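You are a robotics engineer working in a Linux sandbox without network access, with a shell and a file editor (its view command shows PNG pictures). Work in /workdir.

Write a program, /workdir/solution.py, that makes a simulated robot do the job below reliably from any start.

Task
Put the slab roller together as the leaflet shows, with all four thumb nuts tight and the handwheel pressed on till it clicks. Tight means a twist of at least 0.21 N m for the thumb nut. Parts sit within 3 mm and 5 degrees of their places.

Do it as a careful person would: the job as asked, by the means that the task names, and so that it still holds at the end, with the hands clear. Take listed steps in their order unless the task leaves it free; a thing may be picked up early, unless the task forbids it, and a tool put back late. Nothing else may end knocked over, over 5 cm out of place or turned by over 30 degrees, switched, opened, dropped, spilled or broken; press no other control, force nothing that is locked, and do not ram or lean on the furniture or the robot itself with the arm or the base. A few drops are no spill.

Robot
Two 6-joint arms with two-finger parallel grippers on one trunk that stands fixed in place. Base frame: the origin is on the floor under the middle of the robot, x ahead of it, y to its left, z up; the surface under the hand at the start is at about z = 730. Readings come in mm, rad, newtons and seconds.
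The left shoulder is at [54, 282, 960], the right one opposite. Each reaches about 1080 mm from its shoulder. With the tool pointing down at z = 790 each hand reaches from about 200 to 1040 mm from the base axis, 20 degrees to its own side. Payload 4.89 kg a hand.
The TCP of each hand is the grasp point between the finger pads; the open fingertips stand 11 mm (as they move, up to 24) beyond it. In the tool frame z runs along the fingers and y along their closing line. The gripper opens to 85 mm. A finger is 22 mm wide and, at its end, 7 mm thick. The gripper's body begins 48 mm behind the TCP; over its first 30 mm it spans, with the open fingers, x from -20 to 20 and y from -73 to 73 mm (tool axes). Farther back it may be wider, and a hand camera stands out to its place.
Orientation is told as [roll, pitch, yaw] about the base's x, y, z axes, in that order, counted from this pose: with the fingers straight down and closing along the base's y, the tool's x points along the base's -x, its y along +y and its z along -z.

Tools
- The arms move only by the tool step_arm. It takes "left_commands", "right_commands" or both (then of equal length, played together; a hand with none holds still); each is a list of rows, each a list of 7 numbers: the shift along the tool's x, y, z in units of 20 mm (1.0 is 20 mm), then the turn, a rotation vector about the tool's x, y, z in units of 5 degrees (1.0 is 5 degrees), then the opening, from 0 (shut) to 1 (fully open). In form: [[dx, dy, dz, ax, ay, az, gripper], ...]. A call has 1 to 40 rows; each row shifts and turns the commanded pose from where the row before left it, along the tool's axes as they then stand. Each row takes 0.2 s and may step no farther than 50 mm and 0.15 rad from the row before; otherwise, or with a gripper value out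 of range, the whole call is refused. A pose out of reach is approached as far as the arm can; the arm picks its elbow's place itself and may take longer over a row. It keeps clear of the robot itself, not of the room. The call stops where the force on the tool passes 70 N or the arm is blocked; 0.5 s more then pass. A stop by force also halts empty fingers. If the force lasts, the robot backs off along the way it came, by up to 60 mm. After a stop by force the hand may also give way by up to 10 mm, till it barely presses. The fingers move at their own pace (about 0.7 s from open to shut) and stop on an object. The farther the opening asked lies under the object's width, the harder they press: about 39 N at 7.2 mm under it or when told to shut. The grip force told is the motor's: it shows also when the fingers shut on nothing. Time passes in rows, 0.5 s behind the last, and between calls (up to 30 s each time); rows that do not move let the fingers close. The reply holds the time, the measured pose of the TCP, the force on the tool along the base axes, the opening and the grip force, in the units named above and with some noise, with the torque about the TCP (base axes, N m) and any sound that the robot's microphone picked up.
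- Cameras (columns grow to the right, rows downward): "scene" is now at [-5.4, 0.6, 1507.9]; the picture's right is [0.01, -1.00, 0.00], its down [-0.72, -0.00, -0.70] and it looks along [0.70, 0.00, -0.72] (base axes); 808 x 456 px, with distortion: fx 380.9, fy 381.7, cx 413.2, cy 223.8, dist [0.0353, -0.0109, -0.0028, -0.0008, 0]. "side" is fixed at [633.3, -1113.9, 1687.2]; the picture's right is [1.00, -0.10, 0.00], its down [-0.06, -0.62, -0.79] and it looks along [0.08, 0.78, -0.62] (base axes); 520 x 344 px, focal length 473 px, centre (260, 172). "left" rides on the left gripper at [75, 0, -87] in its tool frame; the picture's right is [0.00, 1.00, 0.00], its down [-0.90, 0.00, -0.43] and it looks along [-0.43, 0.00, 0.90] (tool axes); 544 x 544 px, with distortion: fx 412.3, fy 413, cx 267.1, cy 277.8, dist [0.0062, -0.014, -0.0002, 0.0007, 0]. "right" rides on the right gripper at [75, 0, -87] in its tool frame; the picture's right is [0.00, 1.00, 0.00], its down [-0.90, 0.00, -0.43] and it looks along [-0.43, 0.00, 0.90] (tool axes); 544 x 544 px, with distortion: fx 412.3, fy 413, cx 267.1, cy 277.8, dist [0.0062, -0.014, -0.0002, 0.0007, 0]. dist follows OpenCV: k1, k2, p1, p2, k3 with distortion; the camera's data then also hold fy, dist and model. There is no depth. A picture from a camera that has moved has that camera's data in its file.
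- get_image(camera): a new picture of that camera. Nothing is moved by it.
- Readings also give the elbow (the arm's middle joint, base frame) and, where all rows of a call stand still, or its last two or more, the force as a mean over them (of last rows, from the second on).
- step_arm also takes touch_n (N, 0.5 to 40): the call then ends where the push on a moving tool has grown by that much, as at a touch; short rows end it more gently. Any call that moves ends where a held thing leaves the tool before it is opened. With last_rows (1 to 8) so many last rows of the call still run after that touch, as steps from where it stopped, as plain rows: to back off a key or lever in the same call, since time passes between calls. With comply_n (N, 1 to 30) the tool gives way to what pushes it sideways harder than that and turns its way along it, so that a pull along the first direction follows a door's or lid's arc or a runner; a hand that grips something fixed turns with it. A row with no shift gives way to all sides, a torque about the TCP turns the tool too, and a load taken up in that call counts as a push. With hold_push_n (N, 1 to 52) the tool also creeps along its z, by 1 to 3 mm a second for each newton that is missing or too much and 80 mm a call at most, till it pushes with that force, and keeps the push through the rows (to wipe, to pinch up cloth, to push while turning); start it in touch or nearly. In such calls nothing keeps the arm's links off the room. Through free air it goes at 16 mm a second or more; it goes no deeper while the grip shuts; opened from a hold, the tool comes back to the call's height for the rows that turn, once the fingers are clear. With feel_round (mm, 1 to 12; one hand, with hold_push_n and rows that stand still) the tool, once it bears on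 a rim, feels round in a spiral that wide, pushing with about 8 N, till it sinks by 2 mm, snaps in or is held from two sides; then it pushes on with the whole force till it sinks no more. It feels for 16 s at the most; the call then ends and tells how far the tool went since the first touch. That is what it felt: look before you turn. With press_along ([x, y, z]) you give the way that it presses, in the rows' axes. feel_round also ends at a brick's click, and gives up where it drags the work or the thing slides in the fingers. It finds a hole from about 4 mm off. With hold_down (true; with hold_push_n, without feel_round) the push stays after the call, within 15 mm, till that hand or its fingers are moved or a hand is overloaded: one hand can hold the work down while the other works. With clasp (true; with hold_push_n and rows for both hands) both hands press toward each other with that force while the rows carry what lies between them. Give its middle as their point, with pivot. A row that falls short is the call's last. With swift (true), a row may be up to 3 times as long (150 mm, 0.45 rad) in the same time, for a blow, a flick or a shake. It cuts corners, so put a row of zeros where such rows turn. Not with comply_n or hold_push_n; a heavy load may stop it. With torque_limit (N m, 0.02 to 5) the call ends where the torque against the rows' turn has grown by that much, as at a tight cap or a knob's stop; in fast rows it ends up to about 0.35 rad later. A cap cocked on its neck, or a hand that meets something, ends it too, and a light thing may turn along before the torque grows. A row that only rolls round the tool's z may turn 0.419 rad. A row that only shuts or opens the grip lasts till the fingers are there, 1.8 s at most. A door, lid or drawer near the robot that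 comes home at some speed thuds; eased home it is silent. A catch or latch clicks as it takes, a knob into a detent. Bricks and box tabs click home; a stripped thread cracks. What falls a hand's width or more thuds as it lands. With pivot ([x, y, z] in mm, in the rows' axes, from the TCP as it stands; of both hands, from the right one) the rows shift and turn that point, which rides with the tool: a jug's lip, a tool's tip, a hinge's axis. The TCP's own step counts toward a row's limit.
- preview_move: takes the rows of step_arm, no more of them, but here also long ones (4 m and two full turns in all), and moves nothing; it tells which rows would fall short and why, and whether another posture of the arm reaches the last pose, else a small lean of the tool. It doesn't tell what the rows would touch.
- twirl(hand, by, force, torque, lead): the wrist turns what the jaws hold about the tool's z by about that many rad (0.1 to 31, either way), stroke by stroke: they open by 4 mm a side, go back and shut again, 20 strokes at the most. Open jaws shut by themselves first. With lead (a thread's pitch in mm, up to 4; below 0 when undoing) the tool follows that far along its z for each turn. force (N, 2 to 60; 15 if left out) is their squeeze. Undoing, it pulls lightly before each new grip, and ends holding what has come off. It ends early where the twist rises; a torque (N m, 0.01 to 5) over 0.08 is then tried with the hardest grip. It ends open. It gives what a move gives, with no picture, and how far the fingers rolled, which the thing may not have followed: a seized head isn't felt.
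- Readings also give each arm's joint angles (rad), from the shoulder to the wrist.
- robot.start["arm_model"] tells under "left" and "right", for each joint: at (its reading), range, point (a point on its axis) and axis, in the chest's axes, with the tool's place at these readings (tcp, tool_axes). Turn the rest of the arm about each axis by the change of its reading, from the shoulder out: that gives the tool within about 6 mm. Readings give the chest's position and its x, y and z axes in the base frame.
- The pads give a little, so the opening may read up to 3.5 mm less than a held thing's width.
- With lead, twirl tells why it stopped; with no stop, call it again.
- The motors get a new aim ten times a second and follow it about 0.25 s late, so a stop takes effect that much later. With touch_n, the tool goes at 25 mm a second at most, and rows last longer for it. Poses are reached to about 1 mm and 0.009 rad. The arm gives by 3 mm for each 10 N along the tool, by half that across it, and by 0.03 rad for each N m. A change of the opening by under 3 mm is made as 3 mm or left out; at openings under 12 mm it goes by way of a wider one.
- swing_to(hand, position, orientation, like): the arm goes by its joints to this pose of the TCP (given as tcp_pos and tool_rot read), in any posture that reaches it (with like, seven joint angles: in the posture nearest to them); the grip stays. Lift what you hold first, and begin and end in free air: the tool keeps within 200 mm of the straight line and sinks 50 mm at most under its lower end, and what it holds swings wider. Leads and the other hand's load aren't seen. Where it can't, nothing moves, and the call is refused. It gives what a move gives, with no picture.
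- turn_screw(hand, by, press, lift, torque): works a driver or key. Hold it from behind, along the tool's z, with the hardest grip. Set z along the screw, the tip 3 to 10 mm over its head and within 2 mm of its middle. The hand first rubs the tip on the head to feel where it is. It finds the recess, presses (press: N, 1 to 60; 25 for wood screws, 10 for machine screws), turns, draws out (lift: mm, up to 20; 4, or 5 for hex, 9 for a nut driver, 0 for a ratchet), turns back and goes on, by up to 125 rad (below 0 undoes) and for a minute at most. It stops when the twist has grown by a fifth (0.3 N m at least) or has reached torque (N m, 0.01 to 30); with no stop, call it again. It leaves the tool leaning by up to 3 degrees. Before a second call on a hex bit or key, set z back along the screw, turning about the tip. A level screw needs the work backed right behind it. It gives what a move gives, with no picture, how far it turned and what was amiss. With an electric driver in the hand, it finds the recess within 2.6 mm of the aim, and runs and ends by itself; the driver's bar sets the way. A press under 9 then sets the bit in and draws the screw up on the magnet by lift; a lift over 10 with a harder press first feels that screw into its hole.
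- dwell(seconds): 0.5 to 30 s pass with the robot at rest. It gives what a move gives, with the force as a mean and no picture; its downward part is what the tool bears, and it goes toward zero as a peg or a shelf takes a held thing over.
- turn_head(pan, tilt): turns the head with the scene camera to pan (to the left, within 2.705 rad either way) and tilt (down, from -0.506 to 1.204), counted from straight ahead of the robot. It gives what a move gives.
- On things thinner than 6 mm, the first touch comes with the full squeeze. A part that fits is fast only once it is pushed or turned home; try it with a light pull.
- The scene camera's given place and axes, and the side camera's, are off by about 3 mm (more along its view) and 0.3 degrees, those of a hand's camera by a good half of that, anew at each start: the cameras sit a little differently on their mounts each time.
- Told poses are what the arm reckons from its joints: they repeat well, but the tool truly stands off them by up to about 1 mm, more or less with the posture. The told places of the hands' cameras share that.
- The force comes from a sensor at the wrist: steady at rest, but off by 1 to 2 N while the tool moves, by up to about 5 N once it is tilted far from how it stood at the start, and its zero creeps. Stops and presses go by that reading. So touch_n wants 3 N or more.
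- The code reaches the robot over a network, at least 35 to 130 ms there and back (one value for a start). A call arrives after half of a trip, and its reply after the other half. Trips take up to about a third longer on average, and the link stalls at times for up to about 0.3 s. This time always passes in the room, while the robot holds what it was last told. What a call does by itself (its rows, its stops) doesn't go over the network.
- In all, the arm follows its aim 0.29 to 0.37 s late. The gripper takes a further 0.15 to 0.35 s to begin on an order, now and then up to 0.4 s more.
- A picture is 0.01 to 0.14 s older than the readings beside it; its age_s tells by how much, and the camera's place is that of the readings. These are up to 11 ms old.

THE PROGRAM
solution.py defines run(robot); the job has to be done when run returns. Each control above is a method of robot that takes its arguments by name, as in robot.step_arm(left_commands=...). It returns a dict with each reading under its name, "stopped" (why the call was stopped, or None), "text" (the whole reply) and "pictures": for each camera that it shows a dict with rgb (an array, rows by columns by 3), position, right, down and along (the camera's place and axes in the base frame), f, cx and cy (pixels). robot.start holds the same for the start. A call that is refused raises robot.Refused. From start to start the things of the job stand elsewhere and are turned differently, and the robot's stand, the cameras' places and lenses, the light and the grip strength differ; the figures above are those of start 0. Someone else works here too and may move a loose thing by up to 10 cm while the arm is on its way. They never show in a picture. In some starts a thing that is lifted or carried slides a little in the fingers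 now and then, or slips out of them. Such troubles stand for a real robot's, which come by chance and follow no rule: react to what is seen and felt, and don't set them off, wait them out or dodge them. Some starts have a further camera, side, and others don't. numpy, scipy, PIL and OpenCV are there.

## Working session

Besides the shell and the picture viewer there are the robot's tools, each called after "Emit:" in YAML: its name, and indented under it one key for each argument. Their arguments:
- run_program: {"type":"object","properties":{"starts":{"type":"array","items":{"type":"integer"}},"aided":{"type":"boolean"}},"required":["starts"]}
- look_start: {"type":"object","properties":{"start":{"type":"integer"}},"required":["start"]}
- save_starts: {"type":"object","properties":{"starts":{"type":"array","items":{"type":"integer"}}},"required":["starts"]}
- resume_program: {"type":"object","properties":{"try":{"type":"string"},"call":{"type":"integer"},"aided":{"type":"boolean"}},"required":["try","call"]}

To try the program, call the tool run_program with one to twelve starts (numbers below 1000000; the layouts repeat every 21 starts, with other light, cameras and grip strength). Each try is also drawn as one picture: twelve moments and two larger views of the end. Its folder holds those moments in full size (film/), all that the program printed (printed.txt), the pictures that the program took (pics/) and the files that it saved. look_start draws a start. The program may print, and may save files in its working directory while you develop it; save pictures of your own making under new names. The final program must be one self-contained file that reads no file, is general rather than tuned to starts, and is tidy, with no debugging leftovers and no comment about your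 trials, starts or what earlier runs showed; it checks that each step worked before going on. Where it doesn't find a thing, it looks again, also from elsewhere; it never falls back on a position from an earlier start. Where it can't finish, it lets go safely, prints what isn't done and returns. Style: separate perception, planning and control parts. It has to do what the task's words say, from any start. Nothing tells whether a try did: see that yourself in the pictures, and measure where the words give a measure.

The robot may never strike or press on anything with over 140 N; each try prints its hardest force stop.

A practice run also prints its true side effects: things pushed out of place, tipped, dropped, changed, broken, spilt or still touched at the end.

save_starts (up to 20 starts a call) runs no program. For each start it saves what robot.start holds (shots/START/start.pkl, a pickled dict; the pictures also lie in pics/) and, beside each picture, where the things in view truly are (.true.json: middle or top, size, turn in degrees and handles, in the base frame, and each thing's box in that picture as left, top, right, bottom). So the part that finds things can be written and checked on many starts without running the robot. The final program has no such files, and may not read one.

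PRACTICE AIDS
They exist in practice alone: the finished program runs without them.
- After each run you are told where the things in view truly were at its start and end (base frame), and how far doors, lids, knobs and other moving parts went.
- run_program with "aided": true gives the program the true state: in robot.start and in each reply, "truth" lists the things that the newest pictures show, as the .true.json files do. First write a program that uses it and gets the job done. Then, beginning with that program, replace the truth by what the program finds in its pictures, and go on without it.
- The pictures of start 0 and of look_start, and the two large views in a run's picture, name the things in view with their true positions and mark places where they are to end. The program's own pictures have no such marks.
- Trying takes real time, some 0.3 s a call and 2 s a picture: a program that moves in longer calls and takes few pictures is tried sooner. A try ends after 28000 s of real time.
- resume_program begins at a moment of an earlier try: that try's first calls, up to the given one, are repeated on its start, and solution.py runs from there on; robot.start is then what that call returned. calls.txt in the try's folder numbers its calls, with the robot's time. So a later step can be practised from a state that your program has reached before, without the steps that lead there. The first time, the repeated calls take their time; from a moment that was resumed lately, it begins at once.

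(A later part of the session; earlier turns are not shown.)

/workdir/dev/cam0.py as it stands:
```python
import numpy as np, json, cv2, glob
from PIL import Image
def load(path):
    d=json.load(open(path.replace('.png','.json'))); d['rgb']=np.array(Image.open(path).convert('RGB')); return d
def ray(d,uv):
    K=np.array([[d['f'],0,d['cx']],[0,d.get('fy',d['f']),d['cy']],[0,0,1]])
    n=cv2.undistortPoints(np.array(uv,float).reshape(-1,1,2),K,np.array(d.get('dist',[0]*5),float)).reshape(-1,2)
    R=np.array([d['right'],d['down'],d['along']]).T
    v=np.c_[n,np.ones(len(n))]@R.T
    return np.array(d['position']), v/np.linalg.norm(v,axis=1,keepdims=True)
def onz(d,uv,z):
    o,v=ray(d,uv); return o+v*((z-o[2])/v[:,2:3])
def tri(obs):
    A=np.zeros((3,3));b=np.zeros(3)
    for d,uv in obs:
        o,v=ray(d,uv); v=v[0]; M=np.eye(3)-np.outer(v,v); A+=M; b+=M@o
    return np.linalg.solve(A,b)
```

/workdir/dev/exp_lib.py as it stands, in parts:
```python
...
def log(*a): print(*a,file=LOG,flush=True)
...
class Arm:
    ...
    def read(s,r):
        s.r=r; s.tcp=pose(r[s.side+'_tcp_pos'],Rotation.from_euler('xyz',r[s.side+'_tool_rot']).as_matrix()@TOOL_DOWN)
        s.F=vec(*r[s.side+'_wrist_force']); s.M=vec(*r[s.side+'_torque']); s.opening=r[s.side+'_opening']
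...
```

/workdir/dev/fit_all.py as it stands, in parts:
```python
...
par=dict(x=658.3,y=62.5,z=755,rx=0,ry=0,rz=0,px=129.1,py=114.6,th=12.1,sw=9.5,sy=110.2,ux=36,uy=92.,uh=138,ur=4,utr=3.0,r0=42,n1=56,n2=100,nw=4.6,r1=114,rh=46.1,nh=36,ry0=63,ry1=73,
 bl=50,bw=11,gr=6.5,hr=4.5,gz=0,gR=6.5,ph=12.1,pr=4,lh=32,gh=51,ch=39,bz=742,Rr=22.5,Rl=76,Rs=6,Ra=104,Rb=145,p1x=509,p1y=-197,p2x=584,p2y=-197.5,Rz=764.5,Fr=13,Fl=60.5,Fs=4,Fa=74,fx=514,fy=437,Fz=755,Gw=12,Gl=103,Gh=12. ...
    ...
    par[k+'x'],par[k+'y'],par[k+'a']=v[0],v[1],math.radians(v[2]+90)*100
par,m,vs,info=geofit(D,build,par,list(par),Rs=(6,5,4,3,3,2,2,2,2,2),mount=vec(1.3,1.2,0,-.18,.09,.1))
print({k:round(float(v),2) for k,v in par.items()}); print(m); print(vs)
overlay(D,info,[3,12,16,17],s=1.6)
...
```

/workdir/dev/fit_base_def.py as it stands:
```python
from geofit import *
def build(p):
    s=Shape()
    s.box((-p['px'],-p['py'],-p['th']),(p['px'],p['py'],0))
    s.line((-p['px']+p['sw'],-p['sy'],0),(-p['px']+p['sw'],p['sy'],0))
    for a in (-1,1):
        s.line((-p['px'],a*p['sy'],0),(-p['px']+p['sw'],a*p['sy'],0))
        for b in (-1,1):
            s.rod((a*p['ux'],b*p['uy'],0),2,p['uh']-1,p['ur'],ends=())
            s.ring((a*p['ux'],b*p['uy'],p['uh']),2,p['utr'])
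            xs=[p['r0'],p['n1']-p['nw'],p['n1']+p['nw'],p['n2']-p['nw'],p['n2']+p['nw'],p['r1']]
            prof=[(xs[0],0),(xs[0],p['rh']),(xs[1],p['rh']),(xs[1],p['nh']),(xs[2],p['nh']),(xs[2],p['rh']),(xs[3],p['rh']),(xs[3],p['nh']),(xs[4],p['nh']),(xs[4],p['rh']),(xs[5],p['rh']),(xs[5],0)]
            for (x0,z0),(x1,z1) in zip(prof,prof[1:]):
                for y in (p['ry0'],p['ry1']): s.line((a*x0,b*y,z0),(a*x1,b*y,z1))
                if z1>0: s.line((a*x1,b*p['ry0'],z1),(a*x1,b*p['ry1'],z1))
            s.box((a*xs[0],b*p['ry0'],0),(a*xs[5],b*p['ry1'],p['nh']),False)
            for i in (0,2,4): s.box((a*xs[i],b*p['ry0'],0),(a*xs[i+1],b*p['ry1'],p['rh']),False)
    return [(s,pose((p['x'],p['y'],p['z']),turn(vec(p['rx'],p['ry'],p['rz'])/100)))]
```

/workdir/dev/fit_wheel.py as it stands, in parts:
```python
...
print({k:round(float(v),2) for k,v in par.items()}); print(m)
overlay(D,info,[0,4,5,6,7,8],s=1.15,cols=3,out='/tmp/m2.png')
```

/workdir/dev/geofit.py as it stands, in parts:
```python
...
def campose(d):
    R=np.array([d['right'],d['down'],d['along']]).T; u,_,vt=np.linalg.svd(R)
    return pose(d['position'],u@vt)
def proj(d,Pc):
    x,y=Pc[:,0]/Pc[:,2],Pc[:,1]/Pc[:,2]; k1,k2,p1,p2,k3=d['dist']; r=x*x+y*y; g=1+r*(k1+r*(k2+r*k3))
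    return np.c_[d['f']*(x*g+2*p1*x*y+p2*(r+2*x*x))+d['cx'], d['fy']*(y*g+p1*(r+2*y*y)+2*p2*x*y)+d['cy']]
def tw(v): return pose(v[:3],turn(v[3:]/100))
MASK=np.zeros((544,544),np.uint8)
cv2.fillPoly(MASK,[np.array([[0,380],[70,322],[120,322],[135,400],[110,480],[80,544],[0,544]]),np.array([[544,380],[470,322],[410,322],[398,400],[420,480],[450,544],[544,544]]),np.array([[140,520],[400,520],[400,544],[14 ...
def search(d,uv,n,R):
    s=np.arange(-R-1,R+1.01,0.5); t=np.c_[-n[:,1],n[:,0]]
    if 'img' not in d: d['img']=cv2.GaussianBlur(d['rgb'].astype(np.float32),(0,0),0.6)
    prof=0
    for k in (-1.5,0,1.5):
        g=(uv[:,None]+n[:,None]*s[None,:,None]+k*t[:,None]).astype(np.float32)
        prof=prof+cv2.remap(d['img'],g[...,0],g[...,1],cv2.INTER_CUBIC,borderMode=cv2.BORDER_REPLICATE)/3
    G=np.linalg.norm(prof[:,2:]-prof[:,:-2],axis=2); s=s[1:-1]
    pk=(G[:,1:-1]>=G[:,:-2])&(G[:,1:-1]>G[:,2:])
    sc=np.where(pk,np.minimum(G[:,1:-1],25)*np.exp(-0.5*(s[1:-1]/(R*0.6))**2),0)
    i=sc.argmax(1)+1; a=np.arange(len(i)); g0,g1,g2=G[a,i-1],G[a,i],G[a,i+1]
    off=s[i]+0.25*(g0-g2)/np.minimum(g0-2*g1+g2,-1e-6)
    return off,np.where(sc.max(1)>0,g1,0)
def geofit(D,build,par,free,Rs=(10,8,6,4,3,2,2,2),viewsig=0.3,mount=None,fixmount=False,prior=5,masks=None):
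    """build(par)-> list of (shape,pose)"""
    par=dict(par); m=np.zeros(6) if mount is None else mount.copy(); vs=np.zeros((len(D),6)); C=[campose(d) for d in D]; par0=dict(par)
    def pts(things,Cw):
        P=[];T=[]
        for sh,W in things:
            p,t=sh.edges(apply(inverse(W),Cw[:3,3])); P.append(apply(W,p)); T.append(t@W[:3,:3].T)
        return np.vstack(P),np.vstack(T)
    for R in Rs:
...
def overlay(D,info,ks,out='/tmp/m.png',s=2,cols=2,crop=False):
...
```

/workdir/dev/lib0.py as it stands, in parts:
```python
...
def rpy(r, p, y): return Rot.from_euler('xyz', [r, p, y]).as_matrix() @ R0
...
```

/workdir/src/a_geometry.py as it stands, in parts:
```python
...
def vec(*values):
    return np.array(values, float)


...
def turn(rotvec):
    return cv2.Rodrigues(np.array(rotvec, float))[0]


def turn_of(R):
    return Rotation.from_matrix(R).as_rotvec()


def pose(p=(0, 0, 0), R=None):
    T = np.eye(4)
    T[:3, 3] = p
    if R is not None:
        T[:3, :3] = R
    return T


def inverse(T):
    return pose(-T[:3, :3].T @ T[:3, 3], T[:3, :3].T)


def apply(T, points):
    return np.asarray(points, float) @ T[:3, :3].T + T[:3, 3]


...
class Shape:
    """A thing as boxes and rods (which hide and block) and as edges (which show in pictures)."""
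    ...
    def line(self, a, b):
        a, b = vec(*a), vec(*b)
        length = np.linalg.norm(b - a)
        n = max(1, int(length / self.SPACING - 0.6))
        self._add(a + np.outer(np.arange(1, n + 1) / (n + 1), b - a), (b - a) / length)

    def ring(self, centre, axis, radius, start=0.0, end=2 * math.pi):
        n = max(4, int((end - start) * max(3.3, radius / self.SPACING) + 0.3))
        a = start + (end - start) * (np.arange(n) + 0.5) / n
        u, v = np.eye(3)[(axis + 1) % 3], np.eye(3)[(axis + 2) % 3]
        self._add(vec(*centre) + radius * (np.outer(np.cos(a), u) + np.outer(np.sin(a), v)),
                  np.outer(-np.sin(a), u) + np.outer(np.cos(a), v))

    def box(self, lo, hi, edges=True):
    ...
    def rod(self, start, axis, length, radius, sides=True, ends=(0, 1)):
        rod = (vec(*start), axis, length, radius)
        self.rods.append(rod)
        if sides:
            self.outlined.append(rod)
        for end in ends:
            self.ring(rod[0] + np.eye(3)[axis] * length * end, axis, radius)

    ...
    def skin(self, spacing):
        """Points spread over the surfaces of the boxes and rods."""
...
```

View /tmp/m.png

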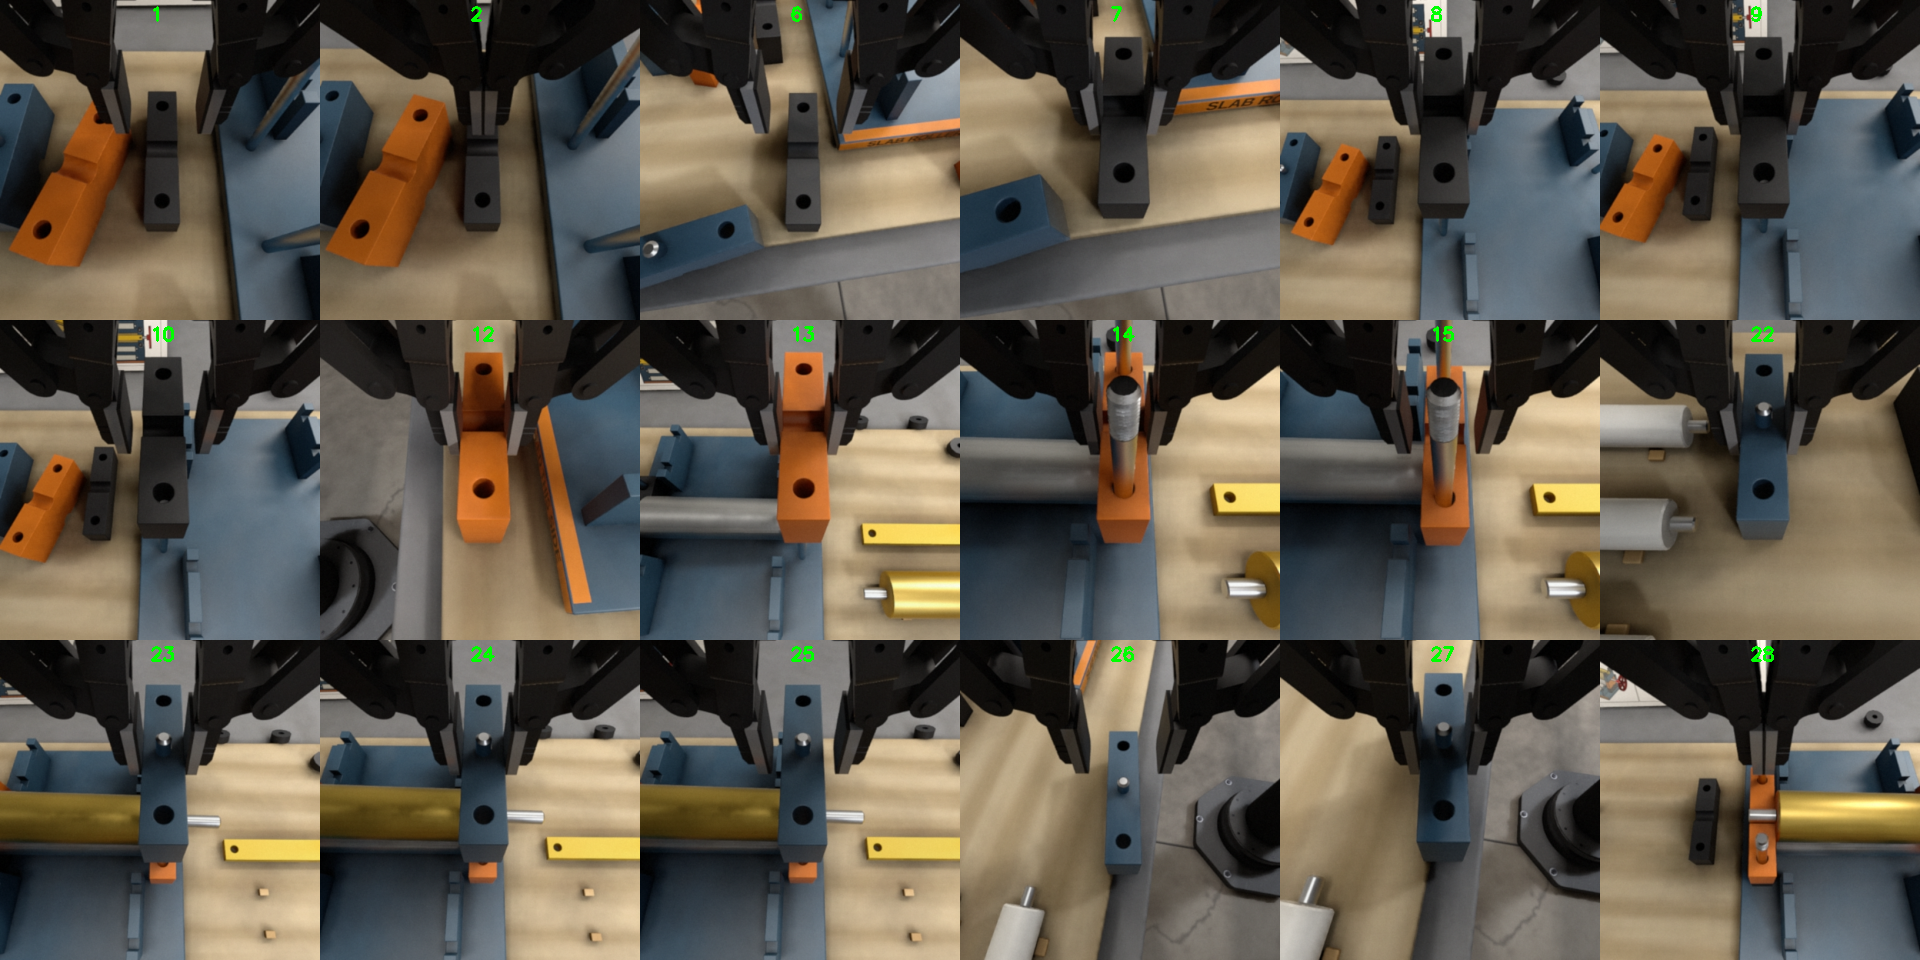

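```bash
cd /workdir; grep -v '^pic' runs/006_start1/log.txt | cut -c1-400 | tail -14 | head -9; ls runs/006_start1/film; tail -22 runs/006_start1/calls.txt | tr '\n' ';'
```

```text
jaws 196.7 left [658.5 -29.7 934.4] [0.003, -0.003, 0.005] err [0.1 0.  0. ] F [-0.2 -0.3  0. ] M [ 0.04 -0.02  0.02] o 33.5 0.1 []
move 198.3 left [657.8 -30.2 999.5] [0.003, -0.003, 0.005] err [-0.6 -0.5 -0.5] F [-0.5  0.5 -0.7] M [-0.07 -0.08  0.  ] o 33.5 0.0 []
move 202.4 left [463.7 293.7 838.9] [0.0, 0.0, -1.4] err [-0.3   0.   -0.43] F [-0.4 -0.1 -0.2] M [ 0.01 -0.04  0.02] o 36.9 0.1 []
move 205.3 left [463.9 293.6 788.7] [0.0, 0.0, -1.398] err [-0.1  -0.1  -0.63] F [-0.5 -0.1  0.3] M [ 0.   -0.05  0.02] o 36.9 0.0 []
jaws 206.6 left [463.8 293.6 788.8] [0.0, 0.0, -1.4] err [-0.2  -0.1  -0.53] F [-0.8  0.1  1.4] M [0.12 0.02 0.06] o 22.0 43.4 []
move 208.2 left [463.6 293.8 818.6] [0.0, 0.0, -1.398] err [-0.4   0.1  -0.73] F [ 0.4 -0.2 -2.8] M [0.03 0.05 0.01] o 22.0 43.8 []
move 209.9 left [464.  293.4 997.8] [0.003, -0.002, -1.398] err [ 0.  -0.3 -2.2] F [-0.4 -0.4 -0.3] M [ 0.07 -0.05  0.  ] o 0.0 35.4 ['heard: thud, thud', 'stopped in row 5 (left hand): the held thing left the tool; the commanded pose is now the measured one']
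move 212.8 left [657.6 154.  947.1] [0.004, 0.002, -0.004] err [-0.6  -0.6  -0.23] F [ 0.4 -0.3  0.1] M [0.05 0.06 0.02] o 0.0 35.6 ['heard: thud']
enter 215.7 left [657.7 154.3 927. ] [0.002, 0.0, -0.004] err [-0.5  -0.3  -0.33] F [-0.8 -0.3  0. ] M [ 0.03 -0.1   0.03] o 0.0 35.0 []
00_0s.png
01_16s.png
02_31s.png
03_48s.png
04_62s.png
05_79s.png
06_93s.png
07_120s.png
08_141s.png
09_169s.png
10_190s.png
11_226s.png
109 195.2 s step_arm;110 195.3 s get_image;111 196.7 s step_arm;112 196.8 s get_image;113 198.3 s step_arm;114 202.4 s step_arm;115 202.6 s get_image;116 205.3 s step_arm;117 206.6 s step_arm;118 206.7 s get_image;119 208.2 s step_arm;120 209.9 s step_arm;121 212.8 s step_arm;122 212.9 s get_image;123 215.7 s step_arm;124 217.0 s step_arm;125 219.5 s step_arm;126 219.7 s get_image;127 221.0 s step_arm;128 221.1 s get_image;129 223.0 s step_arm;130 225.6 s step_arm;
```

```bash
cd /workdir/dev; cat > chk1.py <<'EOF'
from geofit import *
from lib0 import rpy
import fit_base_def as fb
a=np.arcsin(0.4305); N=np.array([[0,1,0],[-np.cos(a),0,-np.sin(a)],[-np.sin(a),0,np.cos(a)]]).T
Rs={}
for f in sorted(glob.glob('/workdir/runs/006_start1/*.pkl')):
    r=pickle.load(open(f,'rb')); side=f.split('/')[-1][:-7]; p=r['pictures'][side]; R=rpy(*r[side+'_tool_rot']); C=campose(p); Rs[f.split('/')[-1][:-4]]=r
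    if int(f[-7:-4])%3==1: print(f[-12:-4],r[side+'_tcp_pos'],r[side+'_tool_rot'],R.T@(p['position']-np.array(r[side+'_tcp_pos'])), np.degrees(turn_of(N.T@R.T@C[:3,:3])))
print(list(r.keys()))
EOF
python3 chk1.py
```

```text
Traceback (most recent call last):
  File "/workdir/dev/chk1.py", line 7, in <module>
    r=pickle.load(open(f,'rb')); side=f.split('/')[-1][:-7]; p=r['pictures'][side]; R=rpy(*r[side+'_tool_rot']); C=campose(p); Rs[f.split('/')[-1][:-4]]=r
                                                                                           ~^^^^^^^^^^^^^^^^^^
KeyError: 'left_tool_rot'
```

```bash
cd /workdir/dev; python3 -c "
import pickle
r=pickle.load(open('/workdir/runs/006_start1/left001.pkl','rb')); print({k:v for k,v in r.items() if k!='pictures'})"
cat > chk1.py <<'EOF'
from geofit import *
from lib0 import rpy
import re
a=np.arcsin(0.4305); N=np.array([[0,1,0],[-np.cos(a),0,-np.sin(a)],[-np.sin(a),0,np.cos(a)]]).T
last={}
for l in open('/workdir/runs/006_start1/log.txt'):
    w=l.split()
    if w[0]=='pic':
        side=w[1]; r=pickle.load(open(f'/workdir/runs/006_start1/{side}{int(w[2]):03d}.pkl','rb')); p=r['pictures'][side]; t,e=last[side]; R=rpy(*e); C=campose(p)
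        if int(w[2])%3==1: print(side,w[2],t,e,R.T@(p['position']-t), np.degrees(turn_of(N.T@R.T@C[:3,:3])))
    else:
        g=re.findall(r'\[([^\]]*)\]',l); last[w[2]]=(np.array(g[0].split(),float),np.array(g[1].split(','),float))
EOF
python3 chk1.py
```

```text
{'stopped': None, 'text': 'taken', 'taken': ''}
left 1 [682.7 222.2 832.2] [0.   0.01 0.  ] [ 75.83   0.7  -86.62] [-0.04 -0.03  0.05]
left 4 [657.6 -30.  811.3] [ 0.   -0.01  0.  ] [ 75.73   0.4  -87.26] [0.04 0.04 0.04]
left 7 [517.9 207.8 784.1] [-0.    0.01 -0.14] [ 75.76   0.65 -86.87] [0.   0.03 0.04]
left 10 [659.  155.8 920.8] [ 0.    0.01 -0.  ] [ 76.01   0.35 -87.27] [-0.02 -0.01  0.05]
right 1 [ 507.8 -196.8  822.5] [ 0.   -0.    1.57] [ 75.33  -0.58 -87.45] [-0.01 -0.06 -0.04]
right 4 [657.4  63.7 794.6] [ 0.   -0.02  1.57] [ 75.32  -0.35 -87.12] [-0.01 -0.03  0.04]
left 13 [660.  -29.7 958.4] [0.   0.   0.01] [ 75.9    0.58 -87.1 ] [ 0.01 -0.01  0.  ]
left 16 [659.4 273.1 851.1] [ 0.    0.   -0.31] [ 75.99   0.32 -87.  ] [-0.06 -0.01 -0.02]
left 19 [656.5 155.6 847.7] [-0.01 -0.01  0.  ] [ 75.76   0.66 -87.32] [ 0.01 -0.01  0.01]
right 7 [655.4  63.6 885.8] [0.   0.   1.57] [ 75.7   -0.51 -87.1 ] [-0.01 -0.02 -0.03]
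left 22 [682.2 328.6 790.1] [0.   0.   0.01] [ 75.7   0.6 -87.2] [-0.    0.01  0.07]
left 25 [658.5 -29.7 934.4] [ 0.   -0.    0.01] [ 75.94   0.64 -86.83] [-0.01  0.06  0.01]
left 28 [657.6 154.  947.1] [ 0.  0. -0.] [ 75.68   0.65 -87.35] [-0.06 -0.03 -0.04]
```

```bash
cd /workdir/dev; python3 - <<'EOF'
import re
s=open('geofit.py').read()
s=s.replace("    off=s[i]+0.25*(g0-g2)/np.minimum(g0-2*g1+g2,-1e-6)\n","""    off=s[i]+0.25*(g0-g2)/np.minimum(g0-2*g1+g2,-1e-6)
    if GAM[0]!=1:
        if 'lin' not in d: d['lin']=cv2.GaussianBlur((d['rgb'].astype(np.float32)/255)**GAM[0],(0,0),0.6)
        s2=np.arange(-2,2.01,0.5); prof=0
        for k in (-1.5,0,1.5):
            g=(uv[:,None]+n[:,None]*(off[:,None,None]+s2[None,:,None])+k*t[:,None]).astype(np.float32)
            prof=prof+cv2.remap(d['lin'],g[...,0],g[...,1],cv2.INTER_CUBIC,borderMode=cv2.BORDER_REPLICATE)/3
        H=np.linalg.norm(prof[:,2:]-prof[:,:-2],axis=2); j=H[:,1:-1].argmax(1)+1; h0,h1,h2=H[a,j-1],H[a,j],H[a,j+1]
        off=off+s2[j+1]+np.clip(0.25*(h0-h2)/np.minimum(h0-2*h1+h2,-1e-9),-.25,.25)
""").replace("MASK=np.zeros","GAM=[1]\nMASK=np.zeros")
open('geofit.py','w').write(s)
s=open('fit_all.py').read()
s=s.replace("Rl=76","Rl=79").replace("par,m,vs,info=geofit","GAM[0]=float(sys.argv[1])\npar,m,vs,info=geofit").replace("Rs=(6,5,4,3,3,2,2,2,2,2)","Rs=(4,3,3,2,2,2,2)").replace("mount=vec(1.3,1.2,0,-.18,.09,.1)","mount=vec(1.3,1.7,-1.4,-.07,.14,.04)").replace("z=755,","z=756,").replace("; print(vs)","").replace("uh=138","uh=139").replace("print({k:round(float(v),2) for k,v in par.items()})","print(' '.join(f'{k}={v:.2f}' for k,v in list(par.items())[:-20]))")
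open('fit_all.py','w').write(s)
EOF
(OMP_NUM_THREADS=1 python3 fit_all.py 2.2 > /tmp/a.txt & OMP_NUM_THREADS=1 python3 fit_all.py 1.0 > /tmp/b.txt; wait); cat /tmp/a.txt /tmp/b.txt
```

```text
n 27353 median |res| 0.18128906562924385
x=658.24 y=62.60 z=756.52 rx=-0.06 ry=-0.18 rz=-0.00 px=128.63 py=114.61 th=11.61 sw=8.96 sy=109.93 ux=35.98 uy=91.97 uh=138.85 ur=3.94 utr=2.91 r0=42.07 n1=55.93 n2=99.90 nw=4.68 r1=113.97 rh=45.98 nh=35.95 ry0=63.20 ry1=72.79 bl=49.89 bw=10.94 gr=6.62 hr=4.73 gz=-0.40 gR=6.15 ph=9.79 pr=3.76 lh=31.70 gh=50.71 ch=39.83 bz=742.32 Rr=22.44 Rl=79.05 Rs=5.91 Ra=102.93 Rb=143.67 p1x=509.66 p1y=-197.11 p2x=584.42 p2y=-197.11 Rz=764.85 Fr=12.73 Fl=59.18 Fs=2.91 Fa=71.26 fx=514.10 fy=436.97 Fz=755.41 Gw=11.81 Gl=102.84 Gh=12.01 Gr=4.72 Gx=649.95 Gy=-205.23 nH=16.24 nR=13.66 nr=4.20 n1x=773.00 n1y=-250.20
[ 1.25  1.81 -1.43 -0.06  0.14  0.04]
n 27383 median |res| 0.19143109023571014
x=658.21 y=62.64 z=756.31 rx=-0.05 ry=-0.15 rz=0.00 px=128.79 py=114.61 th=10.95 sw=9.31 sy=110.18 ux=35.96 uy=91.99 uh=139.07 ur=3.82 utr=2.97 r0=42.20 n1=55.96 n2=99.94 nw=4.66 r1=113.74 rh=45.99 nh=36.13 ry0=63.18 ry1=72.76 bl=49.74 bw=10.99 gr=6.50 hr=4.38 gz=-0.46 gR=6.15 ph=9.68 pr=3.76 lh=30.81 gh=50.21 ch=39.01 bz=742.90 Rr=22.44 Rl=79.12 Rs=5.91 Ra=102.98 Rb=143.55 p1x=509.70 p1y=-197.12 p2x=584.36 p2y=-197.14 Rz=764.69 Fr=13.00 Fl=59.31 Fs=3.26 Fa=71.64 fx=514.09 fy=437.09 Fz=755.34 Gw=11.94 Gl=102.94 Gh=11.30 Gr=4.42 Gx=649.93 Gy=-205.23 nH=15.53 nR=13.62 nr=3.65 n1x=772.94 n1y=-250.18
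[ 1.26  1.8  -1.43 -0.06  0.14  0.04]
```

```bash
cd /workdir; cat > src/b_kit.py <<'EOF'
# =====================================================================================
# The kit.  The base's frame has its origin in the middle of the plate's top, x away from
# the orange strip and y to the left.  In its seat each part's axes lie along the base's.
# =====================================================================================

PLATE_X, PLATE_Y, PLATE_THICK = 128.7, 114.7, 14.0
STUD_X, STUD_Y, STUD_TOP, STUD_RADIUS = 36.0, 92.0, 139.0, 4.0
HOLE_RADIUS, GROOVE, PIN = 4.7, 6.5, 11.0
LOWER_HIGH, GAP_HIGH, CAP_HIGH = 32.0, 51.0, 39.7
TOWER_TOP = LOWER_HIGH + GAP_HIGH + CAP_HIGH
NOTCH_X, NOTCH_FLOOR = (56.0, 100.0), 36.0
SHAFT_END = 144.0
WHEEL_RADIUS, HUB_FACE = 55.0, 18.0
BOARD_THICK = 12.0
NOMINAL_TABLE = 730.0
SIGNS = (-1, 1)


def base_shape():
    s = Shape()
    s.box((-PLATE_X, -PLATE_Y, -PLATE_THICK), (PLATE_X, PLATE_Y, 0), edges=False)
    s.line((9 - PLATE_X, -110, 0), (9 - PLATE_X, 110, 0))
    steps = [42.0] + [x + side * 4.7 for x in NOTCH_X for side in SIGNS] + [114.0]
    heights = [46.0, NOTCH_FLOOR, 46.0, NOTCH_FLOOR, 46.0]
    for a in SIGNS:
        s.line((a * PLATE_X, -PLATE_Y, 0), (a * PLATE_X, PLATE_Y, 0))
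        s.line((-PLATE_X, a * PLATE_Y, 0), (PLATE_X, a * PLATE_Y, 0))
        for b in SIGNS:
            s.rod((a * STUD_X, b * STUD_Y, 0), 2, STUD_TOP - 1, STUD_RADIUS, ends=())
            s.ring((a * STUD_X, b * STUD_Y, STUD_TOP), 2, STUD_RADIUS - 1)
            inner, outer = b * 63.1, b * 72.9
            for x0, x1, z in zip(steps, steps[1:], heights):
                s.box((a * x0, inner, 0), (a * x1, outer, z), edges=False)
                for y in (inner, outer):
                    s.line((a * x0, y, z), (a * x1, y, z))
            for x in steps:
                s.line((a * x, inner, heights[0]), (a * x, outer, heights[0]))
                for y in (inner, outer):
                    s.line((a * x, y, 0 if x in (steps[0], steps[-1]) else NOTCH_FLOOR), (a * x, y, heights[0]))
    return s


def block_shape(high, grooved, pin=False):
    """A bearing block; grooved tells the faces with a groove (1 the top, -1 the underside)."""
    s, h = Shape(), high / 2
    s.box((-50, -11, -h), (50, 11, h), edges=False)
    for a, face in itertools.product(SIGNS, SIGNS):
        stop = GROOVE if face in grooved else 0.0
        s.ring((a * STUD_X, 0, face * h), 2, HOLE_RADIUS)
        s.line((a * 50, -11, face * h), (a * 50, 11, face * h))
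        s.line((a * 50, face * 11, -h), (a * 50, face * 11, h))
        for b in SIGNS:
            s.line((a * 50, b * 11, face * h), (a * stop, b * 11, face * h))
        if face in grooved:
            s.line((a * stop, -11, face * h), (a * stop, 11, face * h))
            s.ring((0, a * 11, face * h), 1, GROOVE - 0.1, face * math.pi / 2 + math.pi / 2 - math.pi / 2 + 0.0,
                   face * math.pi / 2 + math.pi) if face > 0 else s.ring((0, a * 11, -h), 1, GROOVE - 0.1,
                                                                         -math.pi / 2, math.pi / 2)
    if pin:
        s.rod((0, 0, h), 2, PIN - 1, 4.0, ends=())
    return s
EOF
python3 - <<'EOF'
s=open('/workdir/src/b_kit.py').read()
i=s.index("            s.ring((0, a * 11, face * h), 1"); j=s.index("    if pin:")
s=s[:i]+"            s.ring((0, a * 11, face * h), 1, GROOVE - 0.1, face * math.pi / 2, (face + 2) * math.pi / 2)\n"+s[j:]
s+='''

def roller_shape(radius, half, shaft, left, right):
    s = Shape()
    s.rod((0, -half, 0), 1, 2 * half, radius)
    s.rod((0, half, 0), 1, left - half, shaft, ends=(1,))
    s.rod((0, -right, 0), 1, right - half, shaft, ends=(0,))
    return s


def guard_shape():
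    s = Shape()
    s.box((-12, -103, -6), (12, 103, 6))
    for a, face in itertools.product(SIGNS, SIGNS):
        s.ring((0, a * STUD_Y, face * 6), 2, HOLE_RADIUS)
    return s


def nut_shape():
    s = Shape()
    s.rod((0, 0, -3), 2, 11, 13.7)
    s.rod((0, 0, -8), 2, 5, 7.8, ends=(0,))
    for face in SIGNS:
        s.ring((0, 0, face * 8), 2, 4.2)
    return s


def wheel_shape():
    s = Shape()
    for a in np.linspace(0, 2 * math.pi, 40, endpoint=False):
        s.rod((49.7 * math.cos(a), -5.5, 49.7 * math.sin(a)), 1, 11, 5.0, sides=False, ends=())
    for side in SIGNS:
        s.ring((0, side * 5.3, 0), 1, WHEEL_RADIUS - 0.7)
        s.ring((0, side * 5.3, 0), 1, 44.8)
    s.rod((0, -6, 0), 1, HUB_FACE + 6, 13.0, ends=(1,))
    s.ring((0, HUB_FACE, 0), 1, 6.3)
    return s


'''
open('/workdir/src/b_kit.py','w').write(s)
EOF
cd dev; cat > colstat.py <<'EOF'
from geofit import *
exec(open('/workdir/src/b_kit.py').read())
SH={'lower bearing block':block_shape(32,(1,)),'gap block':block_shape(51,(1,-1)),'bearing cap':block_shape(39.7,(-1,),True),'plain roller':roller_shape(22.5,79,6,103,103),'driven roller':roller_shape(22.5,79,6,103,144),'feed roller':roller_shape(13,60,4,74,74),'guard bar':guard_shape(),'thumb nut':nut_shape()}
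def truth(i):
    seen={}
    for f in sorted(glob.glob(f'/workdir/shots/{i}/pics/*.true.json')):
        for t in json.load(open(f))['things']: seen[(t['name'],tuple(t['centre']))]=t
    out=[]
    for (n,c),t in seen.items():
        c=vec(*c); R=np.eye(3)
        if 'block' in n or 'cap' in n or 'guard' in n: R=turn(Z*math.radians(t['yaw']+90))
        if 'cap' in n: c[2]=762
        if 'driven' in n: c[1]+=20.5
        out.append((n,pose(c,R),t))
    b=[T for n,T,t in out if n=='plain roller'][0][:3,3]+(149,259.7,-8)
    return out,b
if __name__=='__main__':
  import collections
  S=collections.defaultdict(list)
  for i in range(20):
    tr,b=truth(i); s=pickle.load(open(f'/workdir/shots/{i}/start.pkl','rb'))
    for cam in ('left','right','scene'):
        d=s['pictures'][cam]; I=inverse(campose(d)); im=cv2.blur(d['rgb'],(2,2))
        def samp(P):
            uv=proj(d,apply(I,P)).round().astype(int); ok=(uv>3).all(1)&(uv[:,0]<im.shape[1]-3)&(uv[:,1]<im.shape[0]-3); uv=uv[ok]
            if cam!='scene': uv=uv[MASK[uv[:,1],uv[:,0]]==0]
            return im[uv[:,1],uv[:,0]].astype(float)
        r=np.random.default_rng(0)
        tab=samp(b+np.c_[r.uniform(170,230,300),r.uniform(-450,0,300),np.full(300,-26)]); 
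        if cam=='left': tab=samp(b+np.c_[r.uniform(150,220,300),r.uniform(0,500,300),np.full(300,-26)])
        if len(tab)<20: continue
        w=np.median(tab,0)
        S['table'].append((i,cam,w,tab))
        S['board'].append((i,cam,w,samp(b+np.c_[r.uniform(-170,130,300),r.uniform(-400,440,300),np.full(300,-14)])))
        S['base'].append((i,cam,w,samp(b+np.c_[r.uniform(-100,100,300),r.uniform(-50,50,300),np.full(300,0)])))
        S['wheel'].append((i,cam,w,samp(b+(86.5,-365,41)+50*np.c_[np.cos(np.linspace(0,3,40)),np.zeros(40),np.sin(np.linspace(0,3,40))])))
        for n,T,t in tr:
            sh=SH[n]; P=sh.skin(6) if sh.boxes else sh.skin(6)[:1]; 
            if sh.boxes: lo,hi=sh.boxes[0]; P=r.uniform(lo,hi,(60,3))*0.7
            else: st,ax,l,rad=sh.rods[0]; e=np.full(3,rad*0.55); e[ax]=l*0.4; P=r.uniform(-e,e,(60,3))
            S[n].append((i,cam,w,samp(apply(T,P))))
  for n,L in S.items():
    for cams in (('left','right'),('scene',)):
        M=[]
        for i,cam,w,c in L:
            if cam in cams and len(c)>15:
                q=np.log((c+4)/(w+4)); M.append(np.median(np.c_[q[:,0]-q[:,1],q[:,1]-q[:,2],q.max(1)],0))
        M=np.array(M); print(f'{n:20s}',cams[0],len(M),'rg',np.percentile(M[:,0],[2,50,98]),'gb',np.percentile(M[:,1],[2,50,98]),'v',np.percentile(M[:,2],[2,50,98]))
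  print([(i,c[0],tuple(int(v) for v in w)) for i,c,w,_ in S['table'] if c!='left'])
EOF
python3 colstat.py
```

```text
table                left 40 rg [-0.04  0.    0.01] gb [-0.07 -0.    0.01] v [0.   0.01 0.06]
table                scene 20 rg [-0.08 -0.    0.  ] gb [-0.02 -0.    0.01] v [0.01 0.01 0.14]
board                left 40 rg [0.03 0.1  0.11] gb [0.13 0.21 0.24] v [-0.12  0.1   0.23]
board                scene 20 rg [-0.    0.09  0.11] gb [0.17 0.21 0.23] v [-0.14 -0.06  0.23]
base                 left 31 rg [-0.32 -0.26 -0.09] gb [-0.25 -0.16 -0.09] v [-0.23 -0.13  0.34]
base                 scene 20 rg [-0.37 -0.27 -0.23] gb [-0.2  -0.17 -0.14] v [-0.22 -0.14  0.21]
wheel                left 11 rg [0.76 0.84 0.95] gb [0.14 0.16 0.24] v [0.03 0.28 0.37]
wheel                scene 20 rg [0.16 0.75 1.02] gb [0.04 0.13 0.23] v [-0.3   0.1   0.28]
lower bearing block  left 38 rg [-0.12  0.01  0.05] gb [-0.15 -0.01  0.04] v [-1.27 -0.58 -0.15]
lower bearing block  scene 40 rg [-0.12  0.02  0.1 ] gb [-0.02  0.04  0.19] v [-2.06 -0.97 -0.48]
gap block            left 39 rg [0.33 0.54 0.64] gb [0.53 0.76 1.34] v [0.19 0.59 0.71]
gap block            scene 40 rg [0.48 0.57 0.7 ] gb [0.79 1.   1.49] v [0.   0.29 0.52]
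bearing cap          left 38 rg [-0.36 -0.26 -0.16] gb [-0.35 -0.18 -0.11] v [-0.63 -0.08  0.23]
bearing cap          scene 40 rg [-0.44 -0.25 -0.02] gb [-0.25 -0.14  0.05] v [-1.2  -0.46 -0.17]
plain roller         left 18 rg [-0.04 -0.01  0.06] gb [-0.03 -0.    0.13] v [0.29 0.42 0.59]
plain roller         scene 20 rg [-0.12 -0.02 -0.01] gb [-0.06 -0.02  0.  ] v [0.21 0.41 0.81]
driven roller        left 19 rg [0.08 0.14 0.15] gb [0.57 0.66 0.71] v [0.3  0.38 0.52]
driven roller        scene 20 rg [0.01 0.12 0.15] gb [0.51 0.62 0.71] v [0.15 0.35 0.7 ]
feed roller          left 80 rg [-0.11  0.    0.01] gb [-0.17  0.01  0.04] v [0.19 0.54 0.7 ]
feed roller          scene 80 rg [-0.14  0.01  0.04] gb [-0.02  0.04  0.09] v [-0.14  0.28  0.58]
guard bar            left 20 rg [0.01 0.15 0.17] gb [0.65 0.92 1.03] v [0.36 0.51 0.67]
guard bar            scene 20 rg [-0.05  0.13  0.21] gb [0.5  0.64 0.81] v [-0.09  0.48  0.74]
thumb nut            left 56 rg [-0.02  0.    0.06] gb [-0.02  0.    0.05] v [-1.47 -0.75 -0.37]
thumb nut            scene 60 rg [-0.11  0.01  0.1 ] gb [-0.05  0.03  0.24] v [-1.42 -0.75 -0.11]
[(0, 'r', (139, 132, 124)), (0, 's', (109, 89, 79)), (1, 'r', (112, 108, 107)), (1, 's', (125, 117, 111)), (2, 'r', (145, 139, 133)), (2, 's', (141, 141, 139)), (3, 'r', (146, 144, 142)), (3, 's', (144, 143, 135)), (4, 'r', (121, 113, 105)), (4, 's', (116, 108, 98)), (5, 'r', (135, 131, 128)), (5, 's', (154, 144, 138)), (6, 'r', (153, 151, 142)), (6, 's', (153, 148, 136)), (7, 'r', (154, 143, 135)), (7, 's', (145, 142, 136)), (8, 'r', (145, 132, 124)), (8, 's', (141, 131, 120)), (9, 'r', (173, 172, 167)), (9, 's', (150, 147, 146)), (10, 'r', (178, 167, 155)), (10, 's', (164, 151, 140)), (11, 'r', (152, 144, 140)), (11, 's', (117, 113, 110)), (12, 'r', (128, 120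, 116)), (12, 's', (117, 114, 110)), (13, 'r', (112, 108, 103)), (13, 's', (126, 132, 127)), (14, 'r', (127, 121, 115)), (14, 's', (141, 132, 125)), (15, 'r', (132, 124, 114)), (15, 's', (128, 123, 114)), (16, 'r', (116, 114, 111)), (16, 's', (113, 113, 109)), (17, 'r', (151, 146, 140)), (17, 's', (138, 136, 130)), (18, 'r', (118, 117, 113)), (18, 's', (115, 122, 120)), (19, 'r', (140, 127, 114)), (19, 's', (133, 125, 114))]
```

```bash
cd /workdir/dev; cat > fit_fing.py <<'EOF'
from geofit import *
GAM[0]=2.1
a=np.arcsin(0.4305); HC=pose((75,0,-87.2),np.array([[0,1,0],[-np.cos(a),0,-np.sin(a)],[-np.sin(a),0,np.cos(a)]]).T)
def build(p):
    s=Shape()
    for b in (-1,1):
        i,o=b*p['yi'],b*p['yo']
        s.line((p['x1'],i,p['z0']),(p['x1'],i,p['zt']-3)); s.line((p['x1'],o,p['z0']),(p['x1'],o,p['zt']-3))
        s.line((-p['x1'],i,p['z0']),(-p['x1'],i,p['zt']-3))
        s.line((p['x1']-3,i,p['zt']),(-p['x1']+3,i,p['zt']))
        s.line((p['xc'],i,p['zt']),(p['xc'],o,p['zt'])); s.line((p['xc'],i+b,p['zt']),(p['xc'],o+b,p['zt']))
        s.line((p['x1'],i,p['z0']),(p['x1'],o,p['z0'])); s.line((p['x1'],i+b,p['z0']),(p['x1'],o+b,p['z0']))
    return [(s,np.eye(4))]
def prep(d):
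    d=dict(d); d['position']=HC[:3,3]; d['right'],d['down'],d['along']=HC[:3,:3].T; return d
D=[prep(load(f)) for f in sorted(glob.glob('/workdir/runs/004_start1/pics/*_right.png'))[-12:]]
Z0=[np.zeros((544,544),np.uint8)]*40
par=dict(yi=42.6,yo=49.9,x1=11,xc=10,z0=-26.5,zt=11)
m=vec(1.26,1.8,-1.43,-0.06,0.14,0.04)
par,m,vs,info=geofit(D,build,par,list(par),Rs=(10,8,6,4,3,2,2),mount=m,fixmount=True,viewsig=0.001,masks=Z0)
print({k:round(float(v),2) for k,v in par.items()})
overlay(D,info,[0],s=3,cols=1)
im=cv2.imread('/tmp/m.png')[:750]; cv2.imwrite('/tmp/m.png',(255*(im/255)**0.6).astype(np.uint8))
EOF
python3 fit_fing.py
cat > leaf.py <<'EOF'
from colstat import *
ims=[]
for i in range(20):
    tr,b=truth(i); d=pickle.load(open(f'/workdir/shots/{i}/start.pkl','rb'))['pictures']['scene']
    y,x=np.meshgrid(np.arange(750,-750,-4),np.arange(560,-320,-4)); P=np.c_[x.ravel()+b[0],y.ravel()+b[1],np.full(x.size,730)]
    uv=proj(d,apply(inverse(campose(d)),P)).astype(np.float32).reshape(*x.shape,2); im=cv2.remap(d['rgb'],uv[...,0],uv[...,1],cv2.INTER_LINEAR)
    for v in (300,200,0,-200): cv2.line(im,(0,(560-v)//4),(375,(560-v)//4),(0,255,0),1)
    for v in (-400,0,400): cv2.line(im,((750-v)//4,0),((750-v)//4,220),(0,255,0),1)
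    cv2.putText(im,f'{i} {b[0]:.0f} {b[1]:.0f}',(5,212),0,0.5,(255,255,0)); ims.append(im)
cv2.imwrite('/tmp/m2.png',np.vstack([np.hstack(ims[i:i+5]) for i in range(0,20,5)])[...,::-1])
EOF
python3 leaf.py
```

```text
n 912 median |res| 0.11730166524648666
{'yi': 42.55, 'yo': 49.13, 'x1': 10.97, 'xc': 8.7, 'z0': -26.23, 'zt': 11.14}
```

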